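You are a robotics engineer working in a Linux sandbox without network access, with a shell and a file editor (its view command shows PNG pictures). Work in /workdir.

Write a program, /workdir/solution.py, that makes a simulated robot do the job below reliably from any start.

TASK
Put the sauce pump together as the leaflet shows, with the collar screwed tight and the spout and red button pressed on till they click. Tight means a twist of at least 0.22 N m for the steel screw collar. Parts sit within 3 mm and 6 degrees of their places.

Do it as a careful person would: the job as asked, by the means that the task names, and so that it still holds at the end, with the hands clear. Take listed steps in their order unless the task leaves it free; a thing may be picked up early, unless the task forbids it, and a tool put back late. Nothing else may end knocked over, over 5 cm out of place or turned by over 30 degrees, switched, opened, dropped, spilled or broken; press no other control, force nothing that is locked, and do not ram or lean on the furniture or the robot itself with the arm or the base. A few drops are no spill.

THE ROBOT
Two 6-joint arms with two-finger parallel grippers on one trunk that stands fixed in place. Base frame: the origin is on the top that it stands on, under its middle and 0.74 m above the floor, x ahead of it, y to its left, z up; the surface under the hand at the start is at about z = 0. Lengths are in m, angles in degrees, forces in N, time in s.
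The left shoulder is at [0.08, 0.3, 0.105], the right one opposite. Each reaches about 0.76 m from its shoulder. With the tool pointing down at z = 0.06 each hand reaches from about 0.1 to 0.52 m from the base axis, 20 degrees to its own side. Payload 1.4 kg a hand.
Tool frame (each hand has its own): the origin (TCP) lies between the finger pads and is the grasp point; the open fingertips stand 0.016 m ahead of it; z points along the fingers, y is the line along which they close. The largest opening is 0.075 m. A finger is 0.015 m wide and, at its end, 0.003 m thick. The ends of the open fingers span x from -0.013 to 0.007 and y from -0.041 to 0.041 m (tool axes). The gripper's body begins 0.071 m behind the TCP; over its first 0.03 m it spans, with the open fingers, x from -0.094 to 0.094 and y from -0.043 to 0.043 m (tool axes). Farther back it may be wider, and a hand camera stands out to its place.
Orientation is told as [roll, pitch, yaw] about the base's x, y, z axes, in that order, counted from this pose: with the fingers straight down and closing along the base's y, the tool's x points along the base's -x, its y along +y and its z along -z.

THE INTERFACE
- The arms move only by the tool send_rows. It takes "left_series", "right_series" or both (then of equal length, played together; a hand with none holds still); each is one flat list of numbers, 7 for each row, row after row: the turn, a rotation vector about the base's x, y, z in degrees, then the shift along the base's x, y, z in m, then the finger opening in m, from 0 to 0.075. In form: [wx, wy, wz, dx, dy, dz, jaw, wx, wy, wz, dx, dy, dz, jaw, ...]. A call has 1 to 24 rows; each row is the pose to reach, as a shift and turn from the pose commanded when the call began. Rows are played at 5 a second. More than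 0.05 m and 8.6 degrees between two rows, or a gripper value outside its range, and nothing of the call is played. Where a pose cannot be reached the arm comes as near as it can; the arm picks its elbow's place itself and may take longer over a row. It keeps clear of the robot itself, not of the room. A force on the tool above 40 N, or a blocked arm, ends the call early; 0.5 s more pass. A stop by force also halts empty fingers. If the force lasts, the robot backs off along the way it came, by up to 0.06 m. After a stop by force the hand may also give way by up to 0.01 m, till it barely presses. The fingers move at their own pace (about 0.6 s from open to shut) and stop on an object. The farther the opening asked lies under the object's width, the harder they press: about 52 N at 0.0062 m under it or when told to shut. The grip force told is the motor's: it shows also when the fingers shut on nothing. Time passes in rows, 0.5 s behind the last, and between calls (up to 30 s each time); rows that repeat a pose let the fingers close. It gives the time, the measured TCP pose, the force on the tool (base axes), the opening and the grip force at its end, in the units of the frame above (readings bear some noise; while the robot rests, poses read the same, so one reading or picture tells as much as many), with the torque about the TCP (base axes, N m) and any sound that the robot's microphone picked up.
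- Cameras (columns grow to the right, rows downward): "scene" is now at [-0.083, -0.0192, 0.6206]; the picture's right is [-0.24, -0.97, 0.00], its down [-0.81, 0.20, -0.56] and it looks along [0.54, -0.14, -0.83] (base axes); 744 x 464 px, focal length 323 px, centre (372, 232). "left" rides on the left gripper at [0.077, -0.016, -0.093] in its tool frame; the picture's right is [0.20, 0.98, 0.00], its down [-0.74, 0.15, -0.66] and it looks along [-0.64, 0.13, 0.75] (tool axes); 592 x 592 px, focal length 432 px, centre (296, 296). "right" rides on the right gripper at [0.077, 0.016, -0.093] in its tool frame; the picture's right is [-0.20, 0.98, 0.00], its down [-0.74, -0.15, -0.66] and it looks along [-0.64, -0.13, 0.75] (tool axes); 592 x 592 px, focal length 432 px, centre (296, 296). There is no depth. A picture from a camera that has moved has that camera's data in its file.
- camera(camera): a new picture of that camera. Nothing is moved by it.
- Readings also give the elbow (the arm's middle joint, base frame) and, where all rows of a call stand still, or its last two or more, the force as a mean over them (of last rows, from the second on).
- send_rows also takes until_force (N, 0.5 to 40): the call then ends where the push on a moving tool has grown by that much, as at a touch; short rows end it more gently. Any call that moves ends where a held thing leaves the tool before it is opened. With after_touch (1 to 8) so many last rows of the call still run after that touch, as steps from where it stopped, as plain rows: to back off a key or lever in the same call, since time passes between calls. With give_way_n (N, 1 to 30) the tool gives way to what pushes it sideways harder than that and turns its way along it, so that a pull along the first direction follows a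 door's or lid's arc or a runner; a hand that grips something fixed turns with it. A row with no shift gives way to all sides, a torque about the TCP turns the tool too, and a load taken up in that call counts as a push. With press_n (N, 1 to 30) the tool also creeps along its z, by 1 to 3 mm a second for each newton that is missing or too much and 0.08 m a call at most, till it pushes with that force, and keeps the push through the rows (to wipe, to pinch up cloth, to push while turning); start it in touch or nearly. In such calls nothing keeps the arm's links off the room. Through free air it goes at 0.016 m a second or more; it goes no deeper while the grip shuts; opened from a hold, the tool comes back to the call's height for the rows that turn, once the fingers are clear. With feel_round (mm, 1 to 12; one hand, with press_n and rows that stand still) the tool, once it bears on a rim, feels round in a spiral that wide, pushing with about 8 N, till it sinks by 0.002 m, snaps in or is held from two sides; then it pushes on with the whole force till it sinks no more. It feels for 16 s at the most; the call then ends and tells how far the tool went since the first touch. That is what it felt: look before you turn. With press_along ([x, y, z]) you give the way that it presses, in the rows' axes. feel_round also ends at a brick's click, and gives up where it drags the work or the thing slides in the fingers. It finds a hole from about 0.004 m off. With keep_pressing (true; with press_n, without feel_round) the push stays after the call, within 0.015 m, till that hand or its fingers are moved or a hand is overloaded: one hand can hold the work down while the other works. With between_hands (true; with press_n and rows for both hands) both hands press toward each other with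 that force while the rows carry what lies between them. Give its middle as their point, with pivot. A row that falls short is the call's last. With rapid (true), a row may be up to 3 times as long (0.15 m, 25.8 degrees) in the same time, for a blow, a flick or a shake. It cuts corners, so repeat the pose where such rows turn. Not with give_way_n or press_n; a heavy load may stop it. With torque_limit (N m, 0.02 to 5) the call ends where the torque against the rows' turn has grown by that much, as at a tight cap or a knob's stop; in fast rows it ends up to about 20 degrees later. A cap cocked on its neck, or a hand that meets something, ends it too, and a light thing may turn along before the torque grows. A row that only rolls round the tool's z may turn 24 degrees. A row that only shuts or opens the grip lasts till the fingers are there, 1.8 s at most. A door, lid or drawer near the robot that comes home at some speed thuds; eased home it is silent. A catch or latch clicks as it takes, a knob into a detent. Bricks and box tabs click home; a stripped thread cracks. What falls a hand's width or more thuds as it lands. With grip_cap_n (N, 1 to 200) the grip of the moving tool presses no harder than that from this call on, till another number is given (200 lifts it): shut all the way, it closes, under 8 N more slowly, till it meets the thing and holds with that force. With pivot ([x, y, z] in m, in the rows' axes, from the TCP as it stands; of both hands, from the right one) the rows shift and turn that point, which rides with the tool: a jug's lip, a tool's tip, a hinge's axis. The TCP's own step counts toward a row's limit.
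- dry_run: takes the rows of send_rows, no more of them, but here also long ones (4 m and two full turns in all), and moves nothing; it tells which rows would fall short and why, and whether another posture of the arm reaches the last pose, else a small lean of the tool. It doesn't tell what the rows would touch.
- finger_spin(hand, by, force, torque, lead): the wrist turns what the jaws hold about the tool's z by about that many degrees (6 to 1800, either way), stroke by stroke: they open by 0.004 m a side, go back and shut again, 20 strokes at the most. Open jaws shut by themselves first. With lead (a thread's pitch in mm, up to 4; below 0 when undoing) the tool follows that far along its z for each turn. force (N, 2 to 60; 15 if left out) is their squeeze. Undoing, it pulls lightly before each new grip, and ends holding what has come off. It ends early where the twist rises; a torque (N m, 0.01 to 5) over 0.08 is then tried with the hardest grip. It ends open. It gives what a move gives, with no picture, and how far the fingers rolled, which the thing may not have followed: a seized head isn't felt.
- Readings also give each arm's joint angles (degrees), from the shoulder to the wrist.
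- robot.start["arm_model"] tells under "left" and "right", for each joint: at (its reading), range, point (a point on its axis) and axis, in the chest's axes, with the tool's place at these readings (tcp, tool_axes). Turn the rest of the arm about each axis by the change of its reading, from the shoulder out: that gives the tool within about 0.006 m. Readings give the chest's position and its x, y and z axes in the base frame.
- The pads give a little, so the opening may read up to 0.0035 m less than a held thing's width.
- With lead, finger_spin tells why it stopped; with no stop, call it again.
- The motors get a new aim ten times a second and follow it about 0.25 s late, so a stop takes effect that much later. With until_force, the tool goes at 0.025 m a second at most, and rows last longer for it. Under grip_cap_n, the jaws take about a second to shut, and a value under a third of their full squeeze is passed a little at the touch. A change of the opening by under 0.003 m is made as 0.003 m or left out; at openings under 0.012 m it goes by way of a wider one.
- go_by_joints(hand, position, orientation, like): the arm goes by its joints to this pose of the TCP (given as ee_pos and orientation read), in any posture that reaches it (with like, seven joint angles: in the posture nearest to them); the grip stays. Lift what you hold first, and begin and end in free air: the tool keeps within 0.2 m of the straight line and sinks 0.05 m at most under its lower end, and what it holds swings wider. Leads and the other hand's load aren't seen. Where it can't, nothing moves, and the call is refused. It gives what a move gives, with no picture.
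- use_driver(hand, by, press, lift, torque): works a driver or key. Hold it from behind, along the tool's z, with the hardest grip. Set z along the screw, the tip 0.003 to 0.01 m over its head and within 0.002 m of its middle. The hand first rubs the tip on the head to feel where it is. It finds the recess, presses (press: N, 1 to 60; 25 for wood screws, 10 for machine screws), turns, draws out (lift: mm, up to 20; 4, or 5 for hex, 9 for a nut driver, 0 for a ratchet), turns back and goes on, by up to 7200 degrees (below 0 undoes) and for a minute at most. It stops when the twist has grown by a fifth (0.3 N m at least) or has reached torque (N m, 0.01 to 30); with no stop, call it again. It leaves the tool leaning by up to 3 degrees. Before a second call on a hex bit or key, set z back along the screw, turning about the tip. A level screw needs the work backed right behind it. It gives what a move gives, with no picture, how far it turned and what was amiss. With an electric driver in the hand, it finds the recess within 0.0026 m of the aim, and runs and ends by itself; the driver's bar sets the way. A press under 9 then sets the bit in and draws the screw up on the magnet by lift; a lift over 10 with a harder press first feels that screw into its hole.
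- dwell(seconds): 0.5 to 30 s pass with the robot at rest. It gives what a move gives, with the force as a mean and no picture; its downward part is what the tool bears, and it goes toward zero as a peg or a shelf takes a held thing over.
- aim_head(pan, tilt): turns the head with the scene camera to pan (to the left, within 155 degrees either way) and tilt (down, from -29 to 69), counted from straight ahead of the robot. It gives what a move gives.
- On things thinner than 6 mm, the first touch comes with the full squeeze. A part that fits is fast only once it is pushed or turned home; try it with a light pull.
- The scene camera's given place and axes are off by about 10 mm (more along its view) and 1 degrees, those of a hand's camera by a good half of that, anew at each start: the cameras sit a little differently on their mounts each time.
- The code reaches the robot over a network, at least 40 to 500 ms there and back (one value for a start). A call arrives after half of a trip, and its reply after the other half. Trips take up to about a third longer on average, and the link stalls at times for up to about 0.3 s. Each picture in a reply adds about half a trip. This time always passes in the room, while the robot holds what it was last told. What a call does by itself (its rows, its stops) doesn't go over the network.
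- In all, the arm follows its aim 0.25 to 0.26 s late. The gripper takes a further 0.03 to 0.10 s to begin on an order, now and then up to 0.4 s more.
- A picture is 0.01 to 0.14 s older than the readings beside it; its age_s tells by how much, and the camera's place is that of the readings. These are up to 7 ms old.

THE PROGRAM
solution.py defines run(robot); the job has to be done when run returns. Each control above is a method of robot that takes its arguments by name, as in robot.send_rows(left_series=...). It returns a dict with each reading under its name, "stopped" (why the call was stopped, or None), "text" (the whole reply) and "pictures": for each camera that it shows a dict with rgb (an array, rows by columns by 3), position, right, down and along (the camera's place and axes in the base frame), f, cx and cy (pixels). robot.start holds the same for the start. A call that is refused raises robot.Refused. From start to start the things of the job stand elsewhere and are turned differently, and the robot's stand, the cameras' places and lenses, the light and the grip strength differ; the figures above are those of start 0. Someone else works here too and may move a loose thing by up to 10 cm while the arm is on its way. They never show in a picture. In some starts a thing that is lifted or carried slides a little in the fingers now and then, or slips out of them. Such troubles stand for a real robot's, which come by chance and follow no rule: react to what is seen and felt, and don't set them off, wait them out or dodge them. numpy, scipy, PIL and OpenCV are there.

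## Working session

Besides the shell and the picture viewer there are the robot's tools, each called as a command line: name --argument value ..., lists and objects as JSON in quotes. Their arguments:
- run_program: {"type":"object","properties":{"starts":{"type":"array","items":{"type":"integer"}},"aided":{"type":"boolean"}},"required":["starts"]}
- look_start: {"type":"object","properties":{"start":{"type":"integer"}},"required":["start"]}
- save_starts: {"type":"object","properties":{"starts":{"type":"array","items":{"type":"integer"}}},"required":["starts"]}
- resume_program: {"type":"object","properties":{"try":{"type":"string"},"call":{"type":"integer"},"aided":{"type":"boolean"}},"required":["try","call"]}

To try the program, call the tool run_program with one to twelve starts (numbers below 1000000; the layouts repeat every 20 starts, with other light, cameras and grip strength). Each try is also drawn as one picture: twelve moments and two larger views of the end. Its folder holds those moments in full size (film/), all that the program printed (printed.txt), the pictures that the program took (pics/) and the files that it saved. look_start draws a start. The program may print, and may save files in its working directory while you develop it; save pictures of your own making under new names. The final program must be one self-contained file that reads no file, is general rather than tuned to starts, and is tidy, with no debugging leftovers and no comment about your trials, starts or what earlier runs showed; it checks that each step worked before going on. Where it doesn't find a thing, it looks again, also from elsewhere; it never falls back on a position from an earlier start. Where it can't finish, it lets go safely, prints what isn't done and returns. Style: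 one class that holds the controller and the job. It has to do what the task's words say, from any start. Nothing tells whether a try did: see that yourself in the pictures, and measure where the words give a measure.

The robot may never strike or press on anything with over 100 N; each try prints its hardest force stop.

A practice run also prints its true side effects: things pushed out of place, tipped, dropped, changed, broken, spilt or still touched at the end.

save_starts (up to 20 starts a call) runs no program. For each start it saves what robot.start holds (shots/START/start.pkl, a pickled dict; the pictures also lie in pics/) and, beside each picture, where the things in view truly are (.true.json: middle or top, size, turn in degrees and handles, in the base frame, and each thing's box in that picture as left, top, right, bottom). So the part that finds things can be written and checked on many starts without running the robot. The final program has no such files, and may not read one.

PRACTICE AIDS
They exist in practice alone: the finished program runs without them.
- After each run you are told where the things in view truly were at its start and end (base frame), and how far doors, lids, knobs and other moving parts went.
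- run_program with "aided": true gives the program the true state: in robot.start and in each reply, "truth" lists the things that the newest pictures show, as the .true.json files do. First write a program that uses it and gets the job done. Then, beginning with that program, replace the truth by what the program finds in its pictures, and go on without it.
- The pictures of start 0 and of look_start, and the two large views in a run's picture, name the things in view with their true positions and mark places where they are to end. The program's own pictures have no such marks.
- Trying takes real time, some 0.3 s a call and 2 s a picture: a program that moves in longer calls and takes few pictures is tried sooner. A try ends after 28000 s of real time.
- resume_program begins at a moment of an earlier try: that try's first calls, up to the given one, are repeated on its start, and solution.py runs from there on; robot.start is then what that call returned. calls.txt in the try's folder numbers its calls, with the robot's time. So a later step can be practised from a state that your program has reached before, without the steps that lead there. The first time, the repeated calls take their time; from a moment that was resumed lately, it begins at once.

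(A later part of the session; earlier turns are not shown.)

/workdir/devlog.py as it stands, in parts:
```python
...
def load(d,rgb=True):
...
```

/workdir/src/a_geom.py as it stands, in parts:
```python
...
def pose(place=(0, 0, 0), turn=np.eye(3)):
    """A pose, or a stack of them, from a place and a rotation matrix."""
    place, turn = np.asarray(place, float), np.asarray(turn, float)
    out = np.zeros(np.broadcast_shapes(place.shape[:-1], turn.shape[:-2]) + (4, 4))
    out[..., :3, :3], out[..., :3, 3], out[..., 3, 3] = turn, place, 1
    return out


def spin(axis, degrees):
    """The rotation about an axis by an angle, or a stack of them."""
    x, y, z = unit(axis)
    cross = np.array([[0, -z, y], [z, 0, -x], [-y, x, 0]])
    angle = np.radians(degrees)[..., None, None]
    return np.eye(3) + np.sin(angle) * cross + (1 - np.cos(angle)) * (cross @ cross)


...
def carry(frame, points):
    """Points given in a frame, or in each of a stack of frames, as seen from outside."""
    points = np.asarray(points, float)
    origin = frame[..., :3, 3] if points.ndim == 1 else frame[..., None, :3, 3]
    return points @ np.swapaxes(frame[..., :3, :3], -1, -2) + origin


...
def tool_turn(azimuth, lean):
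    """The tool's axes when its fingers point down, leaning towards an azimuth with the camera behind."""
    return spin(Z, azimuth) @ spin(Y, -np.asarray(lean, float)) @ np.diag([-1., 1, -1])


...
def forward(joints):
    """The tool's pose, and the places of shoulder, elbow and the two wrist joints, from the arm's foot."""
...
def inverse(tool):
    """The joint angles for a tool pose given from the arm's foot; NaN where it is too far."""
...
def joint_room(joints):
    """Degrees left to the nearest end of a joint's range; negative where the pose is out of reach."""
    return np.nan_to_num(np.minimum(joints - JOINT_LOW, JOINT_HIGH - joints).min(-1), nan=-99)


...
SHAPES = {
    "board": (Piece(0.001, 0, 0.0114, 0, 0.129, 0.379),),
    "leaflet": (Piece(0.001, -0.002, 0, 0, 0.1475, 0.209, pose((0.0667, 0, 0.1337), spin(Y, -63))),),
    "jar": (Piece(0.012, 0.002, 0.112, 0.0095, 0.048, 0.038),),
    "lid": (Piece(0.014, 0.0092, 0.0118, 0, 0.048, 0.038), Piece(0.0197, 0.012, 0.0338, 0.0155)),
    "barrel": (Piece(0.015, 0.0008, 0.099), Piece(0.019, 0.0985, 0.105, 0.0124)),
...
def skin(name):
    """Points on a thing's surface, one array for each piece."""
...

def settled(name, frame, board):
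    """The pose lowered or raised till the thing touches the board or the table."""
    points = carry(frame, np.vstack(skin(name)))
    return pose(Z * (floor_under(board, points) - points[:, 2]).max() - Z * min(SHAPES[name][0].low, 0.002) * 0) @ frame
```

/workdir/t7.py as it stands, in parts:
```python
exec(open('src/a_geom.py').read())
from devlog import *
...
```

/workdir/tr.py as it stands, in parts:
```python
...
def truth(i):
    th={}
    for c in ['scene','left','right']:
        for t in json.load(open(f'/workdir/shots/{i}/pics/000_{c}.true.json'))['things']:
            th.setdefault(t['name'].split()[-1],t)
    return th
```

```bash
cd /workdir && cat vis0.py && cat devlog.py exp0.py tr.py mont.py
```

```text
import numpy as np, cv2
from scipy.spatial.transform import Rotation as Rot
from collections import namedtuple
UP=np.array([0,0,1.])
def frame(R=np.eye(3),p=(0,0,0)):
    T=np.eye(4); T[:3,:3]=R; T[:3,3]=p; return T
def rot(axis,deg): return Rot.from_rotvec(np.asarray(axis,float)/np.linalg.norm(axis)*np.radians(deg)).as_matrix()
def apply(T,P): return np.asarray(P)@T[:3,:3].T+T[:3,3]
inv=np.linalg.inv
Piece=namedtuple('Piece','r z0 z1 a b bore T',defaults=(0,0,0,None))
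def loop(r,a,b,step):
    """points, tangents of rounded rectangle"""
    n=max(3,int(np.pi/2*r/step)); P=[];N=[]
    for k,(sx,sy) in enumerate(((1,1),(-1,1),(-1,-1),(1,-1))):
        t=(k+(np.arange(n)+.5)/n)*np.pi/2; d=np.c_[np.cos(t),np.sin(t)]
        P.append(d*r+(sx*a,sy*b)); N.append(d)
        L=(a,b)[k%2]; m=int(2*L/step)
        if m:
            s=((np.arange(m)+.5)/m*2-1)*L; nn=np.array([(0,1),(-1,0),(0,-1),(1,0)][k],float)
            P.append(nn*((b,a)[k%2]+r)+s[:,None]*np.abs(nn[::-1])); N.append(np.tile(nn,(m,1)))
    return np.vstack(P),np.vstack(N)
def hidden(pieces,eye,P,eps=0.0003):
    out=np.zeros(len(P),bool)
    for pc in pieces:
        Q,e=(P,eye) if pc.T is None else (apply(inv(pc.T),P),apply(inv(pc.T),eye))
        d=e-Q; d=np.where(np.abs(d)<1e-9,1e-9,d)
        lo=np.array([-pc.a-pc.r,-pc.b-pc.r,pc.z0])+eps; hi=np.array([pc.a+pc.r,pc.b+pc.r,pc.z1])-eps
        ta,tb=(lo-Q)/d,(hi-Q)/d
        t0=np.maximum(np.minimum(ta,tb).max(1),0); t1=np.minimum(np.maximum(ta,tb).min(1),1)
        i=np.flatnonzero((t1>t0)&~out)
        if len(i):
            t=t0[i,None]+(t1-t0)[i,None]*np.linspace(0,1,9)
            X=Q[i,None,:2]+t[...,None]*d[i,None,:2]
            s=np.linalg.norm(np.maximum(np.abs(X)-(pc.a,pc.b),0),axis=2)
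            out[i]=(s<pc.r-eps).any(1)
    return out
def outline(pieces,eye,step):
    Ps,Ts,Is=[],[],[]
    for k,pc in enumerate(pieces):
        e=eye if pc.T is None else apply(inv(pc.T),eye)
        P=[];T=[];I=[]
        q,n=loop(pc.r,pc.a,pc.b,step); t=np.c_[-n[:,1],n[:,0],np.zeros(len(n))]
        for j,z in enumerate((pc.z0,pc.z1)): P.append(np.c_[q,np.full(len(q),z)]); T.append(t); I.append(np.full(len(q),10*k+j))
        if pc.bore:
            q,n=loop(pc.bore,pc.a,pc.b,step); P.append(np.c_[q,np.full(len(q),pc.z1)]); T.append(np.c_[-n[:,1],n[:,0],np.zeros(len(n))]); I.append(np.full(len(q),10*k+2))
        m=int((pc.z1-pc.z0)/step)
        if m:
            z=pc.z0+(np.arange(m)+.5)/m*(pc.z1-pc.z0)
            for c in {(sx*pc.a,sy*pc.b) for sx in (1,-1) for sy in (1,-1)}:
                v=e[:2]-c; D=np.linalg.norm(v)
                if D<=pc.r: continue
                for s in (1,-1):
                    an=np.arctan2(v[1],v[0])+s*np.arccos(pc.r/D); d=np.array([np.cos(an),np.sin(an)])
                    if (d*c>=0).all(): P.append(np.c_[np.tile(c+d*pc.r,(m,1)),z]); T.append(np.tile(UP,(m,1))); I.append(np.full(m,10*k+3))
        P=np.vstack(P);T=np.vstack(T)
        if pc.T is not None: P=apply(pc.T,P); T=T@pc.T[:3,:3].T
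        Ps.append(P);Ts.append(T);Is.append(np.concatenate(I))
    P=np.vstack(Ps);T=np.vstack(Ts);I=np.concatenate(Is); v=~hidden(pieces,eye,P)
    return P[v],T[v],I[v]
class View:
    def __init__(s,pic):
        s.rgb=pic['rgb']; s.f=pic['f']; s.c=np.array([pic['cx'],pic['cy']])-.5
        s.T=frame(Rot.from_matrix(np.array([pic['right'],pic['down'],pic['along']]).T).as_matrix(),pic['position'])
        s.img=cv2.GaussianBlur(np.sqrt(s.rgb.astype(np.float32)+4)*16,(0,0),.7); s.mask=np.zeros(s.rgb.shape[:2],bool)
    def proj(s,P):
        Q=apply(inv(s.T),P); return s.c+s.f*Q[...,:2]/np.maximum(Q[...,2:],1e-3)
    def ok(s,u,m=3):
        H,W=s.mask.shape; ok=(u[:,0]>m)&(u[:,0]<W-1-m)&(u[:,1]>m)&(u[:,1]<H-1-m)
        i=np.round(u[ok]).astype(int); ok[ok]=~s.mask[i[:,1],i[:,0]]; return ok
    def edges(s,u,n,R):
        k=np.arange(-R-2,R+3); t=np.c_[-n[:,1],n[:,0]]
        prof=0
        for o in (-1.5,0,1.5):
            X=(u[:,None]+k[None,:,None]*n[:,None]+o*t[:,None]).astype(np.float32)
            prof=prof+cv2.remap(s.img,X[...,0],X[...,1],cv2.INTER_LINEAR,borderMode=cv2.BORDER_REPLICATE)/3
        g=np.linalg.norm(prof[:,2:]-prof[:,:-2],axis=2)/2
        a,b,c=g[:,:-2],g[:,1:-1],g[:,2:]
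        peak=(b>=a)&(b>c); off=k[2:-2]+np.where(peak,.5*(a-c)/np.minimum(a-2*b+c,-1e-6),0)
        sc=peak*(b/(b+8))*np.exp(-.5*(off/(.6*R))**2)
        j=sc.argmax(1); i=np.arange(len(u))
        return off[i,j],np.where(peak[i,j],b[i,j],0)
mm=1e-3
SH={'jar':[Piece(.012,.002,.112,.048,.038,.0095)],
 'lid':[Piece(.014,.0092,.0118,.048,.038),Piece(.0197,.012,.0338,bore=.0155)],
 'barrel':[Piece(.015,.0015,.099),Piece(.019,.0985,.105,bore=.0124)],
 'piston':[Piece(.0119,.001,.0145),Piece(.0058,.0145,.0795)],
 'collar':[Piece(.0245,.0007,.0248),Piece(.023,.0259,.026,bore=.0064)],
 'button':[Piece(.02,.0008,.012),Piece(.017,.0149,.015)],
 'spout':[Piece(.016,.0008,.0257),Piece(.0045,.026,.0337)],
 'rest':[Piece(.02,.0005,.0103)],
 'spring':[Piece(.012,0,.055)],
 'board':[Piece(.001,0,.0114,.379,.129)]}
def true_pose(t):
    n=t['name'].split()[-1]; R=rot(UP,t['yaw']); c=np.array(t['centre'],float); c[2]=t['foot_top_z'][0]
    if n=='spout': c=c+R@[0,.031,0]
    return n,frame(R,c)
def world_edges(view,objs,px=4):
    eye=view.T[:3,3]; Ps=[];Ts=[];Is=[]
    for n,T in objs.items():
        st=px*np.linalg.norm(T[:3,3]-eye)/view.f*(2 if n=='board' else 1)
        P,D,I=outline(SH[n],apply(inv(T),eye),st); P=apply(T,P); D=D@T[:3,:3].T
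        v=np.ones(len(P),bool)
        if n=='spring': continue
        if n=='board': v&=I==1
        for m,U in objs.items():
            if m!=n: v&=~hidden(SH[m],apply(inv(U),eye),apply(inv(U),P))
        Ps.append(P[v]);Ts.append(D[v]);Is+=[(n,i) for i in I[v]]
    return np.vstack(Ps),np.vstack(Ts),Is
def draw(view,P,col=(255,0,255),im=None,sc=1):
    if im is None: im=cv2.resize(view.rgb[:,:,::-1],None,fx=sc,fy=sc,interpolation=cv2.INTER_CUBIC).copy()
    for u in view.proj(P):
        if np.abs(u).max()<2000: cv2.circle(im,tuple(np.round(((u+.5)*sc-.5)*16).astype(int)),int(16*.6*max(1,sc/2)),col,-1,cv2.LINE_AA,4)
    return im
R0=np.diag([-1.,1,-1])
def tool_pose(r,h): return frame(Rot.from_euler('xyz',r[h+'_orientation'],degrees=True).as_matrix()@R0,r[h+'_ee_pos'])
def dark_mask(view):
    g=cv2.GaussianBlur(view.rgb.max(2),(0,0),1); m=(g<110).astype(np.uint8); m[:200]=0
    n,l=cv2.connectedComponents(cv2.morphologyEx(m,cv2.MORPH_OPEN,np.ones((3,3)))); k=np.unique(l[450:590]); m=np.isin(l,k[k>0]); m[490:]=1
    return cv2.dilate(m.astype(np.uint8),np.ones((9,9)))>0
def nudge(T,x): return T@frame(Rot.from_rotvec(x[3:]).as_matrix(),x[:3])
def normals(view,P,D):
    u=view.proj(P); t=view.proj(P+D*1e-4)-u; t/=np.linalg.norm(t,axis=1)[:,None]+1e-12
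    return u,np.c_[t[:,1],-t[:,0]]
def shift_search(view,u,n,R):
    im=cv2.GaussianBlur(view.img,(0,0),1.5); gx=cv2.Sobel(im,cv2.CV_32F,1,0)/8; gy=cv2.Sobel(im,cv2.CV_32F,0,1)/8
    b=np.round(np.arctan2(n[:,1],n[:,0])/np.pi*8).astype(int)%8; S=np.zeros((2*R+1,)*2); H,W=view.mask.shape; g=np.sqrt((gx**2+gy**2).sum(2))
    for k in range(8):
        a=k*np.pi/8; r=np.linalg.norm(gx*np.cos(a)+gy*np.sin(a),axis=2); r=(r/(g+3))**4; r[view.mask]=.1
        r=np.pad(cv2.GaussianBlur(r,(0,0),2.5),R,constant_values=.1)
        for x,y in np.round(u[b==k]).astype(int):
            if 0<=x<W and 0<=y<H: S+=r[y:y+2*R+1,x:x+2*R+1]
    j=np.unravel_index(S.argmax(),S.shape); return np.array([j[1]-R,j[0]-R])
def fit_cam(view,objs,search=50,Rs=(16,12,8,6,4,3,3)):
    if search:
        P,D,I=world_edges(view,objs,6); u,n=normals(view,P,D); ok=view.ok(u); d=shift_search(view,u[ok],n[ok],search)
        view.T=nudge(view.T,np.array([0,0,0,d[1]/view.f,-d[0]/view.f,0])*.9)
    for R in Rs:
        P,D,I=world_edges(view,objs); u,n=normals(view,P,D); ok=view.ok(u); P=P[ok];u=u[ok];n=n[ok]
        off,st=view.edges(u,n,R); T=view.T; J=[]
        for k in range(6):
            view.T=nudge(T,np.eye(6)[k]*1e-5); J.append(((view.proj(P)-u)*n).sum(1)/1e-5)
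        J=np.array(J).T; x=np.zeros(6)
        for _ in range(6):
            W=st/(st+6)/(1+((off-J@x)/(R/4))**2)**2; H=J.T@(J*W[:,None])+np.diag([1/.01**2]*3+[1/.05**2]*3)*R
            x=np.linalg.solve(H,J.T@(W*off))
        view.T=nudge(T,x)
    return ((np.abs(off-J@x)<1.2)&(st>3)).mean(),len(off),np.sqrt(np.diag(inv(H)))
import pickle, numpy as np
class Logged:
    """dev only: records every call and reply"""
    def __init__(s, robot):
        s._r=robot; s.start=robot.start; s.Refused=robot.Refused; s._f=open('log.pkl','wb'); s.n=0; s.truth=robot.start.get('truth')
        s._put('start',{},robot.start)
    def _put(s,name,kw,r):
        d={k:v for k,v in r.items() if k!='pictures'}
        d['pictures']={c:{k:v for k,v in p.items() if k!='rgb'} for c,p in r.get('pictures',{}).items()}
        pickle.dump((s.n,name,kw,d),s._f); s._f.flush()
    def __getattr__(s,name):
        def call(**kw):
            s.n+=1
            r=getattr(s._r,name)(**kw); s._put(name,kw,r); s.truth=r.get('truth',s.truth); return r
        return call
def load(d,rgb=True):
    import glob,cv2,re
    out=[]; f=open(d+'/log.pkl','rb')
    while True:
        try: out.append(pickle.load(f))
        except EOFError: break
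    if rgb:
        fs={}
        for p in sorted(glob.glob(d+'/pics/*.png'),key=lambda p:int(p.split('/')[-1].split('_')[0])): fs.setdefault(p[:-4].split('_')[-1],[]).append(p)
        for n,name,kw,r in out:
            for c,p in r['pictures'].items():
                if fs.get(c): p['file']=fs[c].pop(0)
    return out
def rgb(p):
    import cv2
    return dict(p,rgb=cv2.imread(p['file'])[:,:,::-1].copy())
import numpy as np
from scipy.spatial.transform import Rotation as Rot
R0=np.diag([-1.,1,-1])
def rpy(R): return Rot.from_matrix(R@R0.T).as_euler('xyz',degrees=True)
def tool(az,lean,roll=0):
    return Rot.from_euler('z',az,degrees=True).as_matrix()@Rot.from_euler('y',-lean,degrees=True).as_matrix()@Rot.from_euler('z',roll,degrees=True).as_matrix()@R0
class Bot:
    def __init__(s,robot):
        s.r=robot; s.last=robot.start; s.cmd={}; s.jaw={'left':.075,'right':.075}
    def pose(s,h): return np.array(s.last[h+'_ee_pos']),Rot.from_euler('xyz',s.last[h+'_orientation'],degrees=True).as_matrix()@R0
    def joints(s,h,p,R):
        s.last=s.r.go_by_joints(hand=h,position=list(map(float,p)),orientation=list(map(float,rpy(R)))); s.cmd[h]=(np.array(p,float),R)
    def move(s,h,p=None,R=None,jaw=None,step=0.035,hold=0,**kw):
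        p0,Ra=s.cmd[h]; p=p0 if p is None else np.array(p,float); R=Ra if R is None else R
        if jaw is not None: s.jaw[h]=jaw
        w=Rot.from_matrix(R@Ra.T).as_rotvec(degrees=True); d=p-p0
        n=max(1,int(np.ceil(max(np.linalg.norm(d)/step,np.linalg.norm(w)/8))))
        rows=[np.r_[w*k/n,d*k/n,s.jaw[h]] for k in list(range(1,n+1))+[n]*hold]
        s.last=s.r.send_rows(**{h+'_series':[float(x) for x in np.ravel(rows)]},**kw)
        s.cmd[h]=(p,R)
        if 'commanded pose is now' in s.last['text']: s.cmd[h]=s.pose(h)
        ex=[l for l in s.last['text'].split('\n') if not l.startswith(('left_','right_','t:','chest','head','left joints','right joints'))]
        a,B=s.pose(h)
        print(h,'t',s.last['t'],'err',((a-p)*1000).round(1),Rot.from_matrix(B@R.T).as_rotvec(degrees=True).round(1),'F',s.last[h+'_contact_force'],'w',s.last[h+'_width'],s.last[h+'_grasp_force'],*ex)
        return s.last
    def shot(s,c,wait=True):
        return s.r.camera(camera=c)['pictures'][c]
import json
def truth(i):
    th={}
    for c in ['scene','left','right']:
        for t in json.load(open(f'/workdir/shots/{i}/pics/000_{c}.true.json'))['things']:
            th.setdefault(t['name'].split()[-1],t)
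    return th
import sys,cv2,numpy as np,glob,os
def mont(files,out,cols=3,scale=1.0,crop=None):
    ims=[]
    for f in files:
        im=cv2.imread(f) if isinstance(f,str) else f
        if crop: im=im[crop[1]:crop[3],crop[0]:crop[2]]
        if scale!=1: im=cv2.resize(im,None,fx=scale,fy=scale,interpolation=cv2.INTER_AREA if scale<1 else cv2.INTER_CUBIC)
        im=im.copy()
        if isinstance(f,str): cv2.putText(im,os.path.basename(f)[:-4],(3,14),0,0.5,(0,255,255),1)
        ims.append(im)
    H=max(i.shape[0] for i in ims);W=max(i.shape[1] for i in ims)
    rows=(len(ims)+cols-1)//cols
    o=np.zeros((rows*H,cols*W,3),np.uint8)
    for k,i in enumerate(ims): o[k//cols*H:k//cols*H+i.shape[0],k%cols*W:k%cols*W+i.shape[1]]=i
    cv2.imwrite(out,o)
if __name__=='__main__':
    d=sys.argv[1]; cols=int(sys.argv[2]); sc=float(sys.argv[3])
    fs=[]
    for a in sys.argv[4:]: fs+=sorted(glob.glob(f'{d}/pics/{int(a):03d}_*.png'))
    mont(fs,'/workdir/v/m.png',cols,sc)
```

View /workdir/start0/pics/000_scene.png

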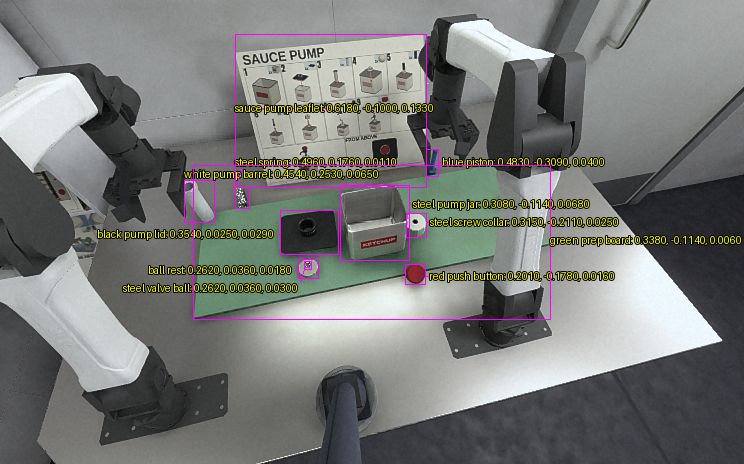

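```bash
cd /workdir && ls runs runs/002_start10/pics runs/003_start10/pics | head -120; cat fing.py; python3 -c "
from tr import truth
import json
for k,v in truth(10).items(): print(k,json.dumps(v))
"
```

```text
runs:
002_start10
003_start10
003_start14
003_start18

runs/002_start10/pics:
000_left.json
000_left.png
000_right.json
000_right.png
000_scene.json
000_scene.png
003_right.json
003_right.png
006_right.json
006_right.png
008_right.json
008_right.png
011_right.json
011_right.png
013_right.json
013_right.png
015_right.json
015_right.png
017_right.json
017_right.png
020_right.json
020_right.png
022_right.json
022_right.png
025_left.json
025_left.png
027_left.json
027_left.png
030_left.json
030_left.png
032_left.json
032_left.png
034_left.json
034_left.png
036_left.json
036_left.png
037_scene.json
037_scene.png

runs/003_start10/pics:
000_left.json
000_left.png
000_right.json
000_right.png
000_scene.json
000_scene.png
004_left.json
004_left.png
007_left.json
007_left.png
009_left.json
009_left.png
011_left.json
011_left.png
014_left.json
014_left.png
016_left.json
016_left.png
018_left.json
018_left.png
021_left.json
021_left.png
023_left.json
023_left.png
025_left.json
025_left.png
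028_left.json
028_left.png
030_left.json
030_left.png
033_left.json
033_left.png
035_left.json
035_left.png
043_left.json
043_left.png
048_left.json
048_left.png
052_left.json
052_left.png
059_left.json
059_left.png
062_left.json
062_left.png
063_scene.json
063_scene.png
065_left.json
065_left.png
067_left.json
067_left.png
070_left.json
070_left.png
071_scene.json
071_scene.png
073_scene.json
073_scene.png
077_right.json
077_right.png
079_right.json
079_right.png
081_right.json
081_right.png
084_right.json
084_right.png
086_right.json
086_right.png
088_right.json
088_right.png
090_right.json
090_right.png
093_right.json
093_right.png
095_right.json
from vis0 import *; from devlog import *; import pickle
from scipy.optimize import least_squares
from scipy.sparse import lil_matrix
R0=np.diag([-1.,1,-1])
def tool_pose(r,h): return frame(Rot.from_euler('xyz',r[h+'_orientation'],degrees=True).as_matrix()@R0,r[h+'_ee_pos'])
S=[pickle.load(open(f'shots/{i}/start.pkl','rb')) for i in range(20)]
M={}
for h in ('left','right'):
    Ts=[inv(tool_pose(s,h))@View(s['pictures'][h]).T for s in S]
    M[h]=frame(Rot.from_matrix([T[:3,:3] for T in Ts]).mean().as_matrix(),np.mean([T[:3,3] for T in Ts],0))
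    if __name__=='__main__': print(h,M[h].round(4),np.std([T[:3,3] for T in Ts],0))
def sil(rgb):
    g=cv2.GaussianBlur(rgb.astype(np.float32).max(2),(0,0),.6)
    m=cv2.morphologyEx((g<105).astype(np.uint8),cv2.MORPH_OPEN,np.ones((3,3)))
    n,l=cv2.connectedComponents(m); keep=np.unique(l[440:560][m[440:560]>0]); m=np.isin(l,keep)
    cs,_=cv2.findContours(m.astype(np.uint8),cv2.RETR_EXTERNAL,cv2.CHAIN_APPROX_NONE); c=np.vstack([c[:,0] for c in cs]).astype(float)
    c=c[(c[:,1]<470)&(c[:,0]>5)&(c[:,0]<586)&(c[:,1]>150)][::3]
    gx=cv2.Sobel(g,cv2.CV_32F,1,0)/8; gy=cv2.Sobel(g,cv2.CV_32F,0,1)/8
    i=c.astype(int); n=np.c_[gx[i[:,1],i[:,0]],gy[i[:,1],i[:,0]]]; a=np.linalg.norm(n,axis=1); c=c[a>10]; n=n[a>10]/a[a>10,None]
    k=np.arange(-3,3.01,.25); X=(c[:,None]+k[None,:,None]*n[:,None]).astype(np.float32)
    G=cv2.remap(np.hypot(gx,gy),X[...,0],X[...,1],cv2.INTER_LINEAR)**3
    return c+n*((G*k).sum(1)/G.sum(1))[:,None]
data=[]; ci=0
for d in ('runs/003_start10','runs/003_start18','runs/003_start14'):
    L=load(d)
    for h in ('left','right'):
        w=None; ps=[]
        for n,nm,kw,r in L:
            w=r.get(h+'_width',w)
            if h in r['pictures']: ps.append((r['pictures'][h],w))
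        for p,w in ps[-4:]: data.append((ci,h,w,sil(rgb(p)['rgb'])))
        ci+=1
for i,s in enumerate(S):
    if i in (10,18,14): continue
    for h in ('left','right'): data.append((ci,h,s[h+'_width'],sil(s['pictures'][h]['rgb']))); ci+=1
Z=np.array([.016,.008,-.003,-.015,-.03,-.045,-.06])
F0=np.array([[.003,-.003,0,.002],[.005,-.005,0,.004],[.008,-.008,0,.007],[.012,-.012,0,.012],[.02,-.02,.001,.018],[.027,-.027,.002,.024],[.033,-.033,.003,.026]])
def sdist(F,T,w,c):
    D=[]
    for s in (1,-1):
        P=np.array([[(f[a],s*(w/2+f[b]),z) for a in (0,1) for b in (2,3)] for f,z in zip(F,Z)])
        Q=apply(inv(T),P); U=295.5+431.8*Q[...,:2]/Q[...,2:]
        for k in range(len(Z)-1):
            u=U[k:k+2].reshape(-1,2); H=u[cv2.convexHull(u.astype(np.float32),returnPoints=False)[:,0]]
            e=np.roll(H,-1,0)-H; l=np.linalg.norm(e,axis=1)+1e-9; n=np.c_[e[:,1],-e[:,0]]/l[:,None]
            D.append((c@n.T-(n*H).sum(1)).max(1))
    return np.min(D,0)
def camT(h,x): return frame(M[h][:3,:3]@Rot.from_rotvec(x[3:],degrees=True).as_matrix(),M[h][:3,3]+x[:3]/1000)

for h,sg in (('left',-1),('right',1)): M[h][:3,3]=(.0774,.016*sg,-.0932)
F0=np.array([[6.5,-4,0,3],[7,-10.4,0,3.9],[7,-20,0,5.9],[7,-30.4,.9,7.9],[7,-43.4,1.7,14.6],[7,-56,2.5,20.5],[7,-68,3,23.5]])/1000
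if __name__=='__main__':
    X=np.zeros((ci,6)); F=F0.copy(); pri=np.array([4,4,4,.4,.4,.4]); nf=F.size
    data=[(c,h,w,p[::2]) for k,(c,h,w,p) in enumerate(data) if w>.01 and k not in (31,39,40,44,45)]
    for it,fs in enumerate([30]*2+[15]*3+[8]*3+[4]*4+[2]*6+[1]*10):
        H=np.zeros((nf+6*ci,)*2); g=np.zeros(nf+6*ci); meds=[]
        for c,h,w,p in data:
            r=sdist(F,camT(h,X[c]),w,p); J=np.zeros((len(r),nf+6)); meds.append(np.median(np.abs(r)))
            if it>=4:
              for k in range(nf):
                G=F.copy(); G.flat[k]+=5e-5; J[:,k]=(sdist(G,camT(h,X[c]),w,p)-r)/.05
            for k in range(6):
                x=X[c].copy(); x[k]+=.02; J[:,nf+k]=(sdist(F,camT(h,x),w,p)-r)/.02
            W=1/(1+(r/fs)**2)**2/fs**2*.3; idx=np.r_[:nf,nf+6*c:nf+6*c+6]
            H[np.ix_(idx,idx)]+=J.T@(J*W[:,None]); g[idx]+=J.T@(W*r)
        P=np.r_[np.full(nf,1/1.**2),np.tile(1/pri**2,ci)]; x0=np.r_[(F-F0).ravel()*1000,X.ravel()]
        d=-np.linalg.solve(H+np.diag(P*1.5),g+P*x0)
        F=F+d[:nf].reshape(F.shape)/1000; X=X+d[nf:].reshape(-1,6)
    print(np.round(meds,1))
    np.set_printoptions(suppress=True); print(np.c_[Z,F].round(4)*1000); print(X[:12].round(1),X[0::2].mean(0).round(1),X[1::2].mean(0).round(1),X.std(0).round(1))
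    pickle.dump((Z,F,X,M),open('fing.pkl','wb'))
jar {"name": "steel pump jar", "centre": [0.31, -0.01, 0.068], "size": [0.12, 0.1, 0.112], "yaw": -90.0, "tilt": 0, "foot_top_z": [0.012, 0.124], "box": [306, 142, 372, 217]}
lid {"name": "black pump lid", "centre": [0.424, 0.192, 0.029], "size": [0.124, 0.104, 0.034], "yaw": -107.0, "tilt": 0, "foot_top_z": [0.012, 0.046], "box": [218, 146, 281, 186]}
barrel {"name": "white pump barrel", "centre": [0.448, 0.306, 0.065], "size": [0.038, 0.038, 0.105], "yaw": 61.0, "tilt": 0, "foot_top_z": [0.012, 0.117], "box": [170, 127, 209, 171]}
ball {"name": "steel valve ball", "centre": [0.265, 0.14, 0.03], "size": [0.016, 0.016, 0.016], "yaw": -90.0, "tilt": 0, "foot_top_z": [0.022, 0.038], "box": [269, 216, 277, 223]}
spring {"name": "steel spring", "centre": [0.214, 0.07, 0.04], "size": [0.024, 0.024, 0.055], "yaw": 158.0, "tilt": 0, "foot_top_z": [0.012, 0.067], "box": [299, 222, 315, 245]}
piston {"name": "blue piston", "centre": [0.455, 0.041, 0.052], "size": [0.024, 0.024, 0.08], "yaw": 158.0, "tilt": 0, "foot_top_z": [0.012, 0.092], "box": [307, 124, 319, 149]}
collar {"name": "steel screw collar", "centre": [0.375, -0.233, 0.025], "size": [0.049, 0.049, 0.026], "yaw": 19.0, "tilt": 0, "foot_top_z": [0.012, 0.038], "box": [422, 147, 445, 170]}
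spout {"name": "black pump spout", "centre": [0.319, -0.377, 0.029], "size": [0.032, 0.094, 0.034], "yaw": -26.0, "tilt": 0, "foot_top_z": [0.012, 0.046], "box": [478, 157, 517, 175]}
button {"name": "red push button", "centre": [0.224, -0.137, 0.02], "size": [0.04, 0.04, 0.015], "yaw": -34.0, "tilt": 0, "foot_top_z": [0.012, 0.027], "box": [397, 211, 416, 230]}
rest {"name": "ball rest", "centre": [0.265, 0.14, 0.018], "size": [0.04, 0.04, 0.011], "yaw": -90.0, "tilt": 0, "foot_top_z": [0.012, 0.023], "box": [265, 213, 285, 232]}
board {"name": "green prep board", "centre": [0.34, -0.01, 0.006], "size": [0.76, 0.26, 0.012], "yaw": -90.0, "tilt": 0, "foot_top_z": [0.0, 0.012], "box": [162, 126, 512, 264]}
leaflet {"name": "sauce pump leaflet", "centre": [0.61, -0.01, 0.133], "size": [0.42, 0.193, 0.265], "yaw": -90.0, "tilt": 0, "foot_top_z": [0.0, 0.265], "box": [209, 0, 414, 143]}
```

```bash
cd /workdir && python3 mont.py runs/002_start10 4 0.72 3 6 8 11 13 15 17 20 22 25 27 30 32 34 36 37 && python3 -c "
from tr import truth
for i in range(20):
    t=truth(i)
    print(i,' '.join(f\"{k[:3]}({v['centre'][0]*100:.0f},{v['centre'][1]*100:.0f}\"+(f\",t{v['tilt']:.0f}\" if v['tilt']>2 else '')+(f\",y{v['yaw']:.0f}\" if k in('jar','lid','spout','board') else '')+')' for k,v in sorted(t.items()) if k not in('ball','leaflet')))
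"
```

```text
0 bar(45,25) boa(34,-11,y-90) but(20,-18,t32) col(32,-21) jar(31,-11,y-90) lid(35,2,y87) pis(48,-31) res(26,4) spr(50,18,t90)
1 bar(30,22) boa(29,-12,y-90) but(41,-35) col(16,-25) jar(14,-7,t10,y9) lid(35,6,y-72) pis(39,-7) res(21,3) spo(19,-37,y128) spr(21,10)
2 bar(32,25) boa(34,11,y-90) but(47,-18) col(37,-20) jar(28,12,y-153) lid(42,30,y88) pis(43,10) res(27,26) spo(29,-16,y165) spr(43,46)
3 bar(21,19) boa(29,-5,y-90) but(22,-15) col(37,-29) jar(14,-2,t9,y-33) lid(36,11,y-109) pis(34,-12) res(21,10) spo(19,-31,y106) spr(41,24)
4 bar(16,15,t88) boa(34,-1,y-90) but(22,-21) col(45,-27) jar(26,-5,y20) lid(44,20,y179) pis(34,11) res(26,14) spo(26,-27,y83) spr(34,22)
5 bar(37,37) boa(34,1,y-88) but(23,-11) col(37,-24) jar(22,4,y-96) lid(41,17,y-164) pis(51,-15,t50) res(26,15) spo(24,-26,y116) spr(43,36)
6 bar(40,32) boa(29,-1,y-90) but(22,19) col(15,-4,t22) jar(38,-24,y-178) lid(34,16,y-90) pis(39,-1) res(22,14) spo(28,-37,y5) spr(32,37)
7 bar(33,17) boa(29,-11,y-90) but(15,-21,t30) col(30,-44) jar(18,-9,y-175) lid(36,5,y-84) pis(46,-7,t58) res(22,4) spr(46,16,t90)
8 bar(18,18) boa(29,-6,y-90) but(28,-2) col(40,-32) jar(14,-3,t9,y46) lid(34,10,y-90) pis(33,-21) res(22,9) spo(29,-39,y56) spr(28,32)
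9 bar(45,28) boa(34,-1,y-90) but(34,-28) col(20,1,t20) jar(28,-13,y-155) lid(40,16,y158) pis(46,6) res(26,14) spo(23,-34,y-11) spr(18,19,t90)
10 bar(45,31) boa(34,-1,y-90) but(22,-14) col(38,-23) jar(31,-1,y-90) lid(42,19,y-107) pis(46,4) res(26,14) spo(32,-38,y-26) spr(21,7)
11 bar(35,16) boa(34,-8,y-90) but(22,-30) col(46,-35) jar(22,-4,y101) lid(39,-7,y95) pis(45,-23) res(26,7) spo(32,-42,y71) spr(40,26)
12 bar(34,29) boa(29,-7,y-88) but(42,-33) col(32,-37) jar(22,-5,y-162) lid(39,8,y-87) pis(40,-1) res(21,8) spr(26,16)
13 bar(49,27,t41) boa(33,-2,y-87) but(24,-14) col(45,-30) jar(21,1,y109) lid(40,-13,y-164) pis(38,5) res(25,12) spo(31,-28,y-167) spr(35,32)
14 bar(29,23) boa(30,-4,y-89) but(19,-15) col(38,-31) jar(22,-5,y-89) lid(34,12,y-89) pis(33,-24) res(22,10) spo(18,-34,y-130) spr(22,16)
15 bar(35,39) boa(34,5,y-87) but(21,-13,t30) col(29,-15) jar(25,-2,y-16) lid(36,22,y179) pis(40,10) res(26,19) spo(31,-24,y-62) spr(44,40)
16 bar(40,29) boa(34,-6,y-90) but(20,-16,t31) col(37,-39) jar(32,-8,y-52) lid(40,9,y158) pis(44,-18) res(26,9) spo(17,-34,t15,y-115) spr(22,13)
17 bar(48,31,t88) boa(29,-1,y-90) but(15,16,t32) col(38,-29) jar(18,-1,y-90) lid(33,13,y-11) pis(35,-5) res(22,14) spo(21,-27,y100) spr(29,36)
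18 bar(31,21) boa(34,-1,y-90) but(23,-14) col(40,-29) jar(32,-2,y-100) lid(43,16,y-100) pis(34,-14) res(26,14) spo(33,-25,y174) spr(51,26,t90)
19 bar(15,6,t88) boa(34,-11,y-90) but(36,-44) col(43,-40) jar(21,-7,y30) lid(42,10,y-143) pis(42,-15) res(26,4) spo(24,-39,y92) spr(37,30,t90)
```

View /workdir/v/m.png

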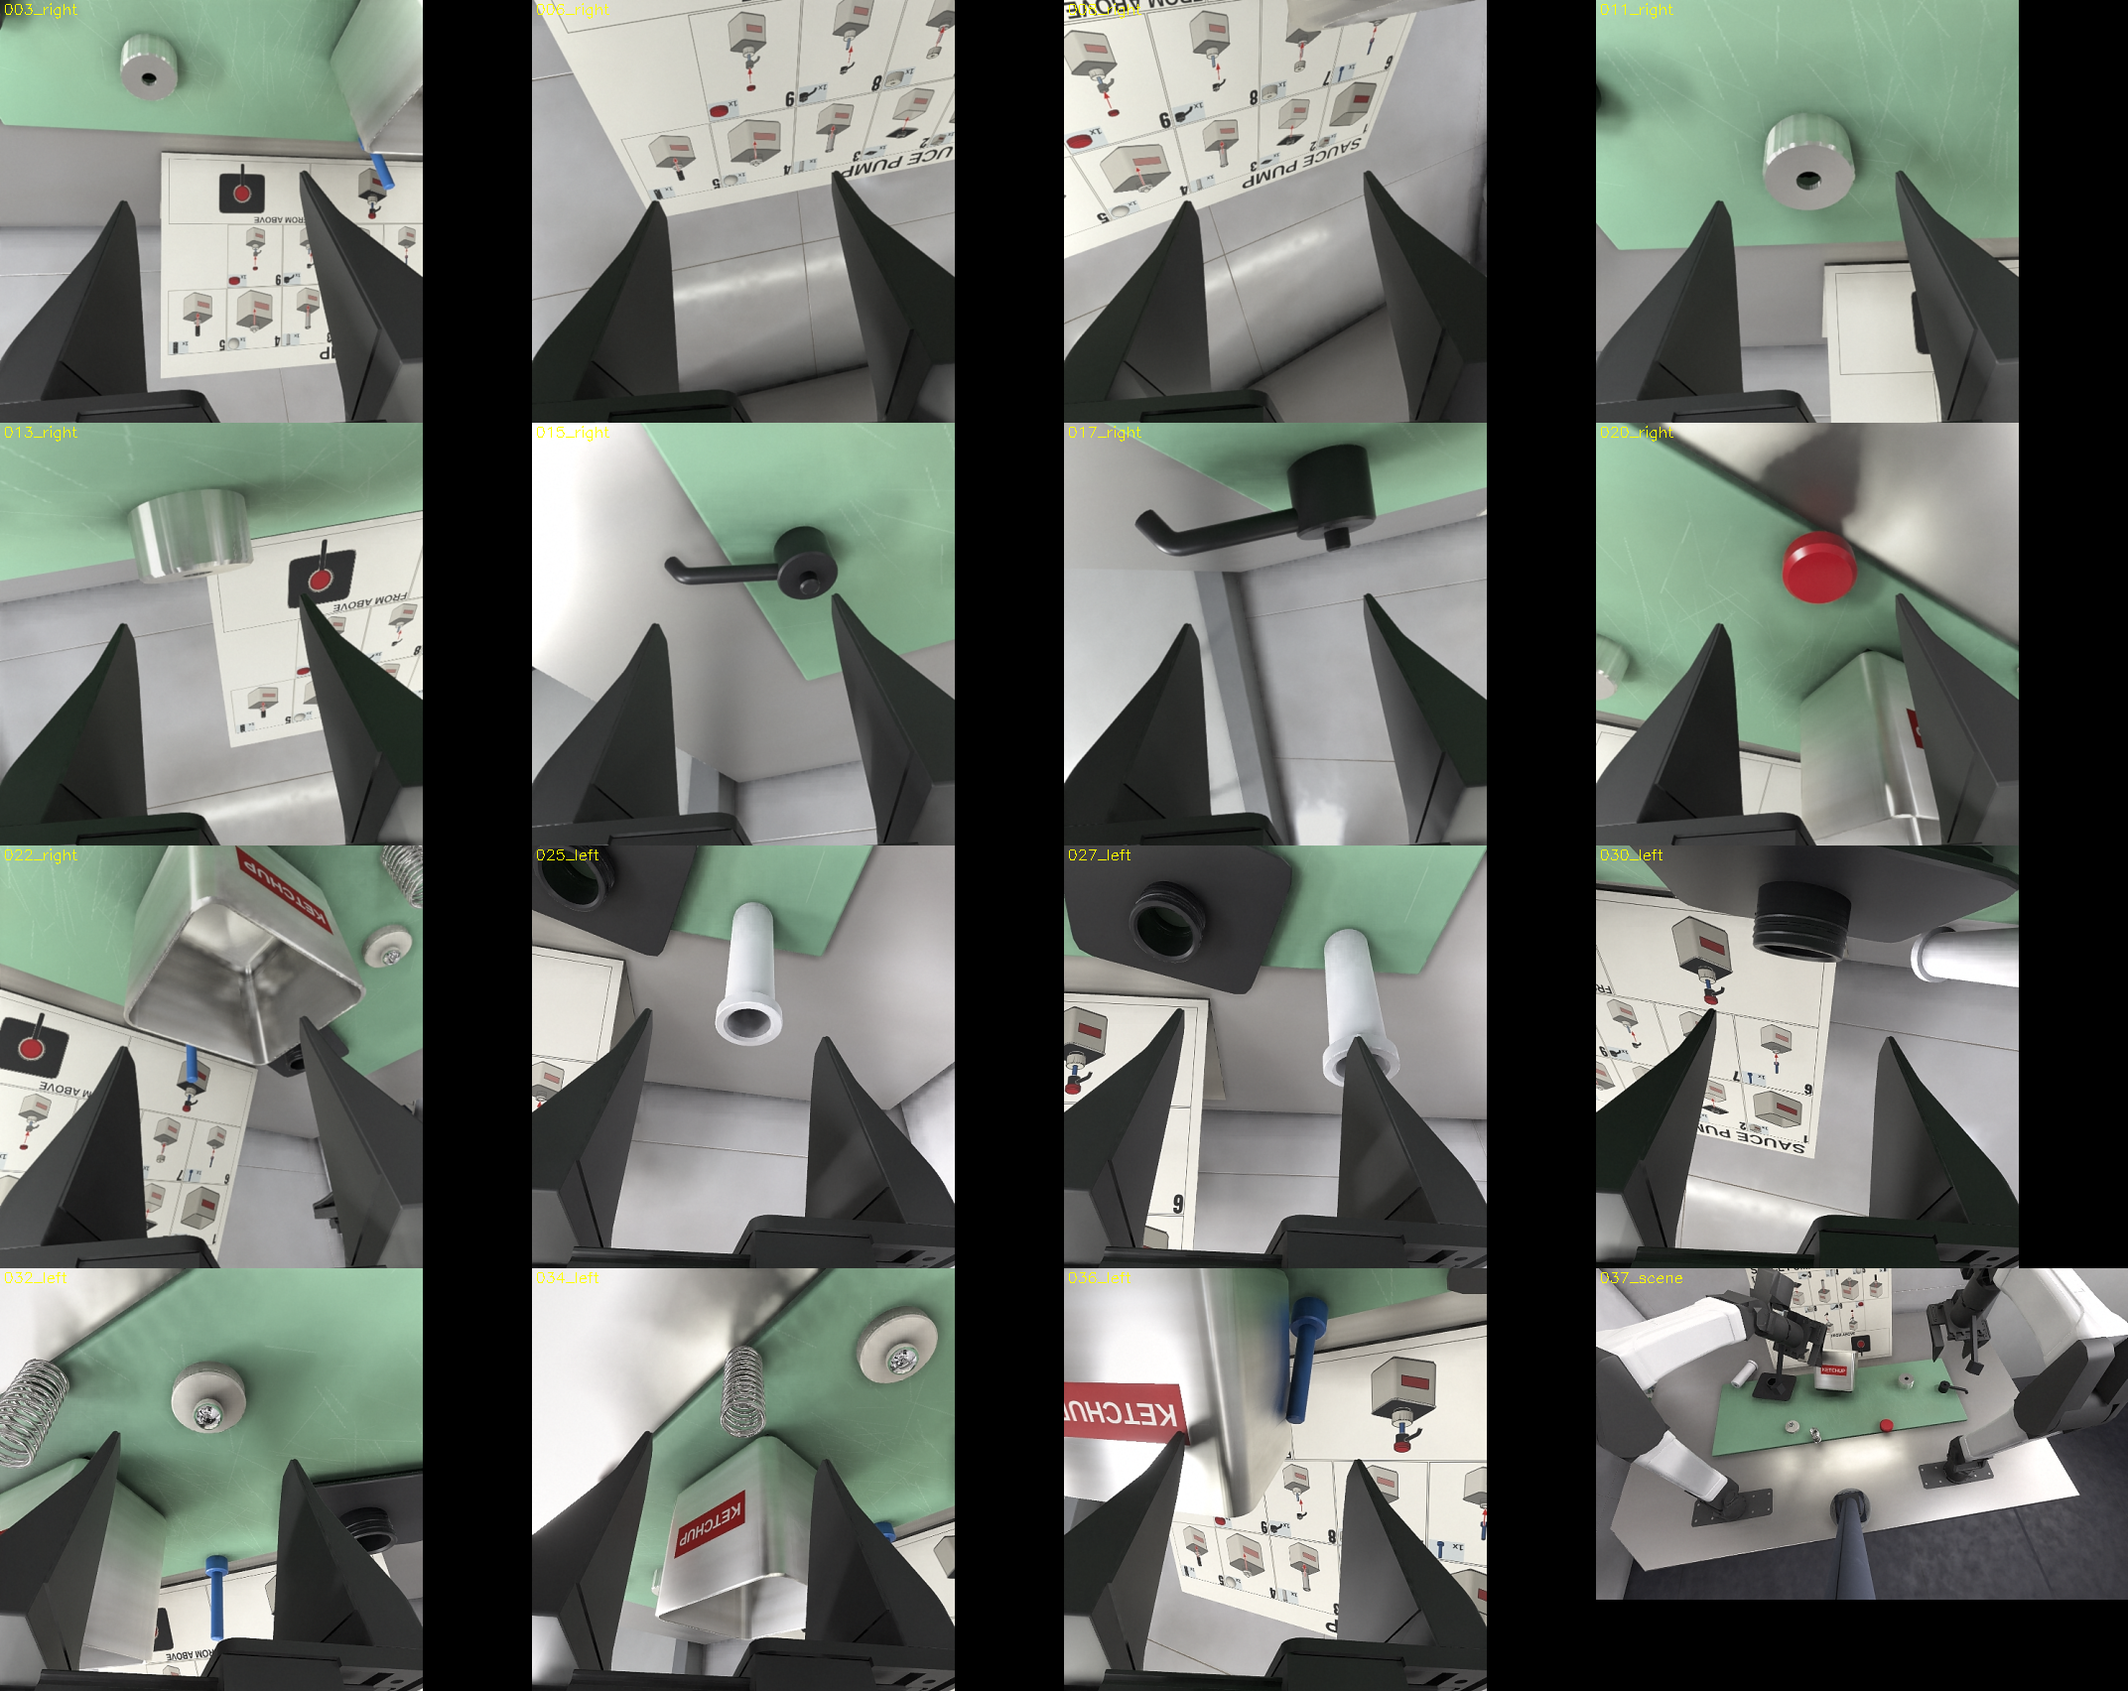

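```bash
cd /workdir && python3 - <<'E'
import re
s=open('src/a_geom.py').read()
s=s[:s.index('def settled(')]+'''def lowest(name, frame):
    return carry(frame, np.vstack(skin(name)))[..., 2].min(-1) - SHAPES[name][0].low


def laid(name, frame, floor):
    """The pose lowered or raised till the thing's lowest point is at the floor's height."""
    return pose(Z * (floor - lowest(name, frame))[..., None]) @ frame
'''
open('src/a_geom.py','w').write(s)
E
python3 - <<'E'
import sys; sys.path.insert(0,'/workdir/src')
from a_geom import *
np.set_printoptions(suppress=True,precision=2,linewidth=150)
def P(sw,r,z,lean,roll=0): return pose(spin(Z,sw)@(r*X)+z*Z, tool_turn(sw,lean)@spin(Z,roll))
for a in [(0,.335,.117,0),(0,.335,.16,3),(0,.335,.16,0),(0,.32,.2,15),(0,.27,.36,55),(0,.24,.36,55),(0,.24,.34,50),(-35,.22,.24,25),(-70,.25,.24,30,35),(-10,.28,.2,20,-35),(-58,.355,.25,30),(-58,.355,.29,35),(-58,.355,.29,30),(-58,.355,.27,60),(-58,.355,.17,60),(-58,.2,.17,20),(-58,.2,.2,30),(-58,.17,.2,30)]:
    q=inverse(P(*a)); print(a,q,joint_room(q).round(0),forward(q)[1][1])
E
python3 - <<'E'
import pickle
s=pickle.load(open('/workdir/shots/0/start.pkl','rb'))
print(s.keys()); print({k:v for k,v in s['pictures']['left'].items() if k!='rgb'})
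import sys; sys.path.insert(0,'/workdir')
from devlog import load
L=load('/workdir/runs/003_start10')
for n,nm,kw,r in L:
    if r.get('stopped'): print(n,nm,{k:v for k,v in kw.items() if 'series' not in k},r['stopped'],r['text'][-600:],r.keys()); break
E
```

```text
(0, 0.335, 0.117, 0) [  0.    23.93 -12.67  78.74   0.     0.  ] 7.0 [0.13 0.   0.35]
(0, 0.335, 0.16, 3) [  0.    22.22 -20.56  85.34   0.     0.  ] 1.0 [0.12 0.   0.35]
(0, 0.335, 0.16, 0) [  0.    25.43 -24.7   89.27   0.     0.  ] -3.0 [0.13 0.   0.34]
(0, 0.32, 0.2, 15) [  0.     8.8  -12.97  79.17   0.     0.  ] 7.0 [0.06 0.   0.37]
(0, 0.27, 0.36, 55) [  0.   -21.18 -11.5   67.68   0.     0.  ] 18.0 [-0.08  0.    0.35]
(0, 0.24, 0.36, 55) [  0.   -25.97  -9.7   70.67   0.     0.  ] 15.0 [-0.1   0.    0.34]
(0, 0.24, 0.34, 50) [  0.   -24.47  -8.26  72.74   0.     0.  ] 13.0 [-0.09  0.    0.35]
(-35, 0.22, 0.24, 25) [-35.   -18.33   3.47  79.86  -0.     0.  ] 6.0 [-0.05  0.04  0.36]
(-70, 0.25, 0.24, 30, 35) [-77.28 -18.46   6.14  72.52   3.63  28.69] 13.0 [-0.01  0.06  0.36]
(-10, 0.28, 0.2, 20, -35) [ -4.38  -6.3    3.76  72.63  -1.92 -29.72] 13.0 [-0.01  0.    0.37]
(-58, 0.355, 0.25, 30) [-58.     5.94 -18.68  72.75  -0.     0.  ] 13.0 [ 0.03 -0.04  0.37]
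(-58, 0.355, 0.29, 35) [-58.     5.77 -26.95  76.18  -0.     0.  ] 10.0 [ 0.02 -0.04  0.37]
(-58, 0.355, 0.29, 30) [-58.    12.18 -36.94  84.76  -0.     0.  ] 1.0 [ 0.04 -0.06  0.36]
(-58, 0.355, 0.27, 60) [-58.   -20.31  16.6   33.72  -0.     0.  ] 52.0 [-0.04  0.06  0.35]
(-58, 0.355, 0.17, 60) [-58.   -22.85  41.14  11.7   -0.     0.  ] 42.0 [-0.04  0.07  0.35]
(-58, 0.2, 0.17, 20) [-58.   -23.4   22.55  70.84  -0.     0.  ] 15.0 [-0.04  0.07  0.35]
(-58, 0.2, 0.2, 30) [-58.   -30.61  21.52  69.09  -0.     0.  ] 17.0 [-0.06  0.1   0.33]
(-58, 0.17, 0.2, 30) [-58.   -36.59  23.69  72.9   -0.     0.  ] 13.0 [-0.07  0.12  0.32]
dict_keys(['stopped', 'text', 't', 'left_ee_pos', 'left_orientation', 'left_contact_force', 'left_wrist_torque', 'left_width', 'left_grasp_force', 'left_joint angles', 'left_elbow', 'right_ee_pos', 'right_orientation', 'right_contact_force', 'right_wrist_torque', 'right_width', 'right_grasp_force', 'right_joint angles', 'right_elbow', 'chest position', 'chest axes', 'head pan, tilt', 'pictures', 'arm_model'])
{'position': array([0.3189, 0.2813, 0.2121]), 'right': array([-0.2037,  0.979 ,  0.0051]), 'down': array([0.7627, 0.1554, 0.6279]), 'along': array([ 0.6139,  0.1318, -0.7783]), 'f': 431.8, 'cx': 296.0, 'cy': 296.0, 'age_s': 0.026}
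```

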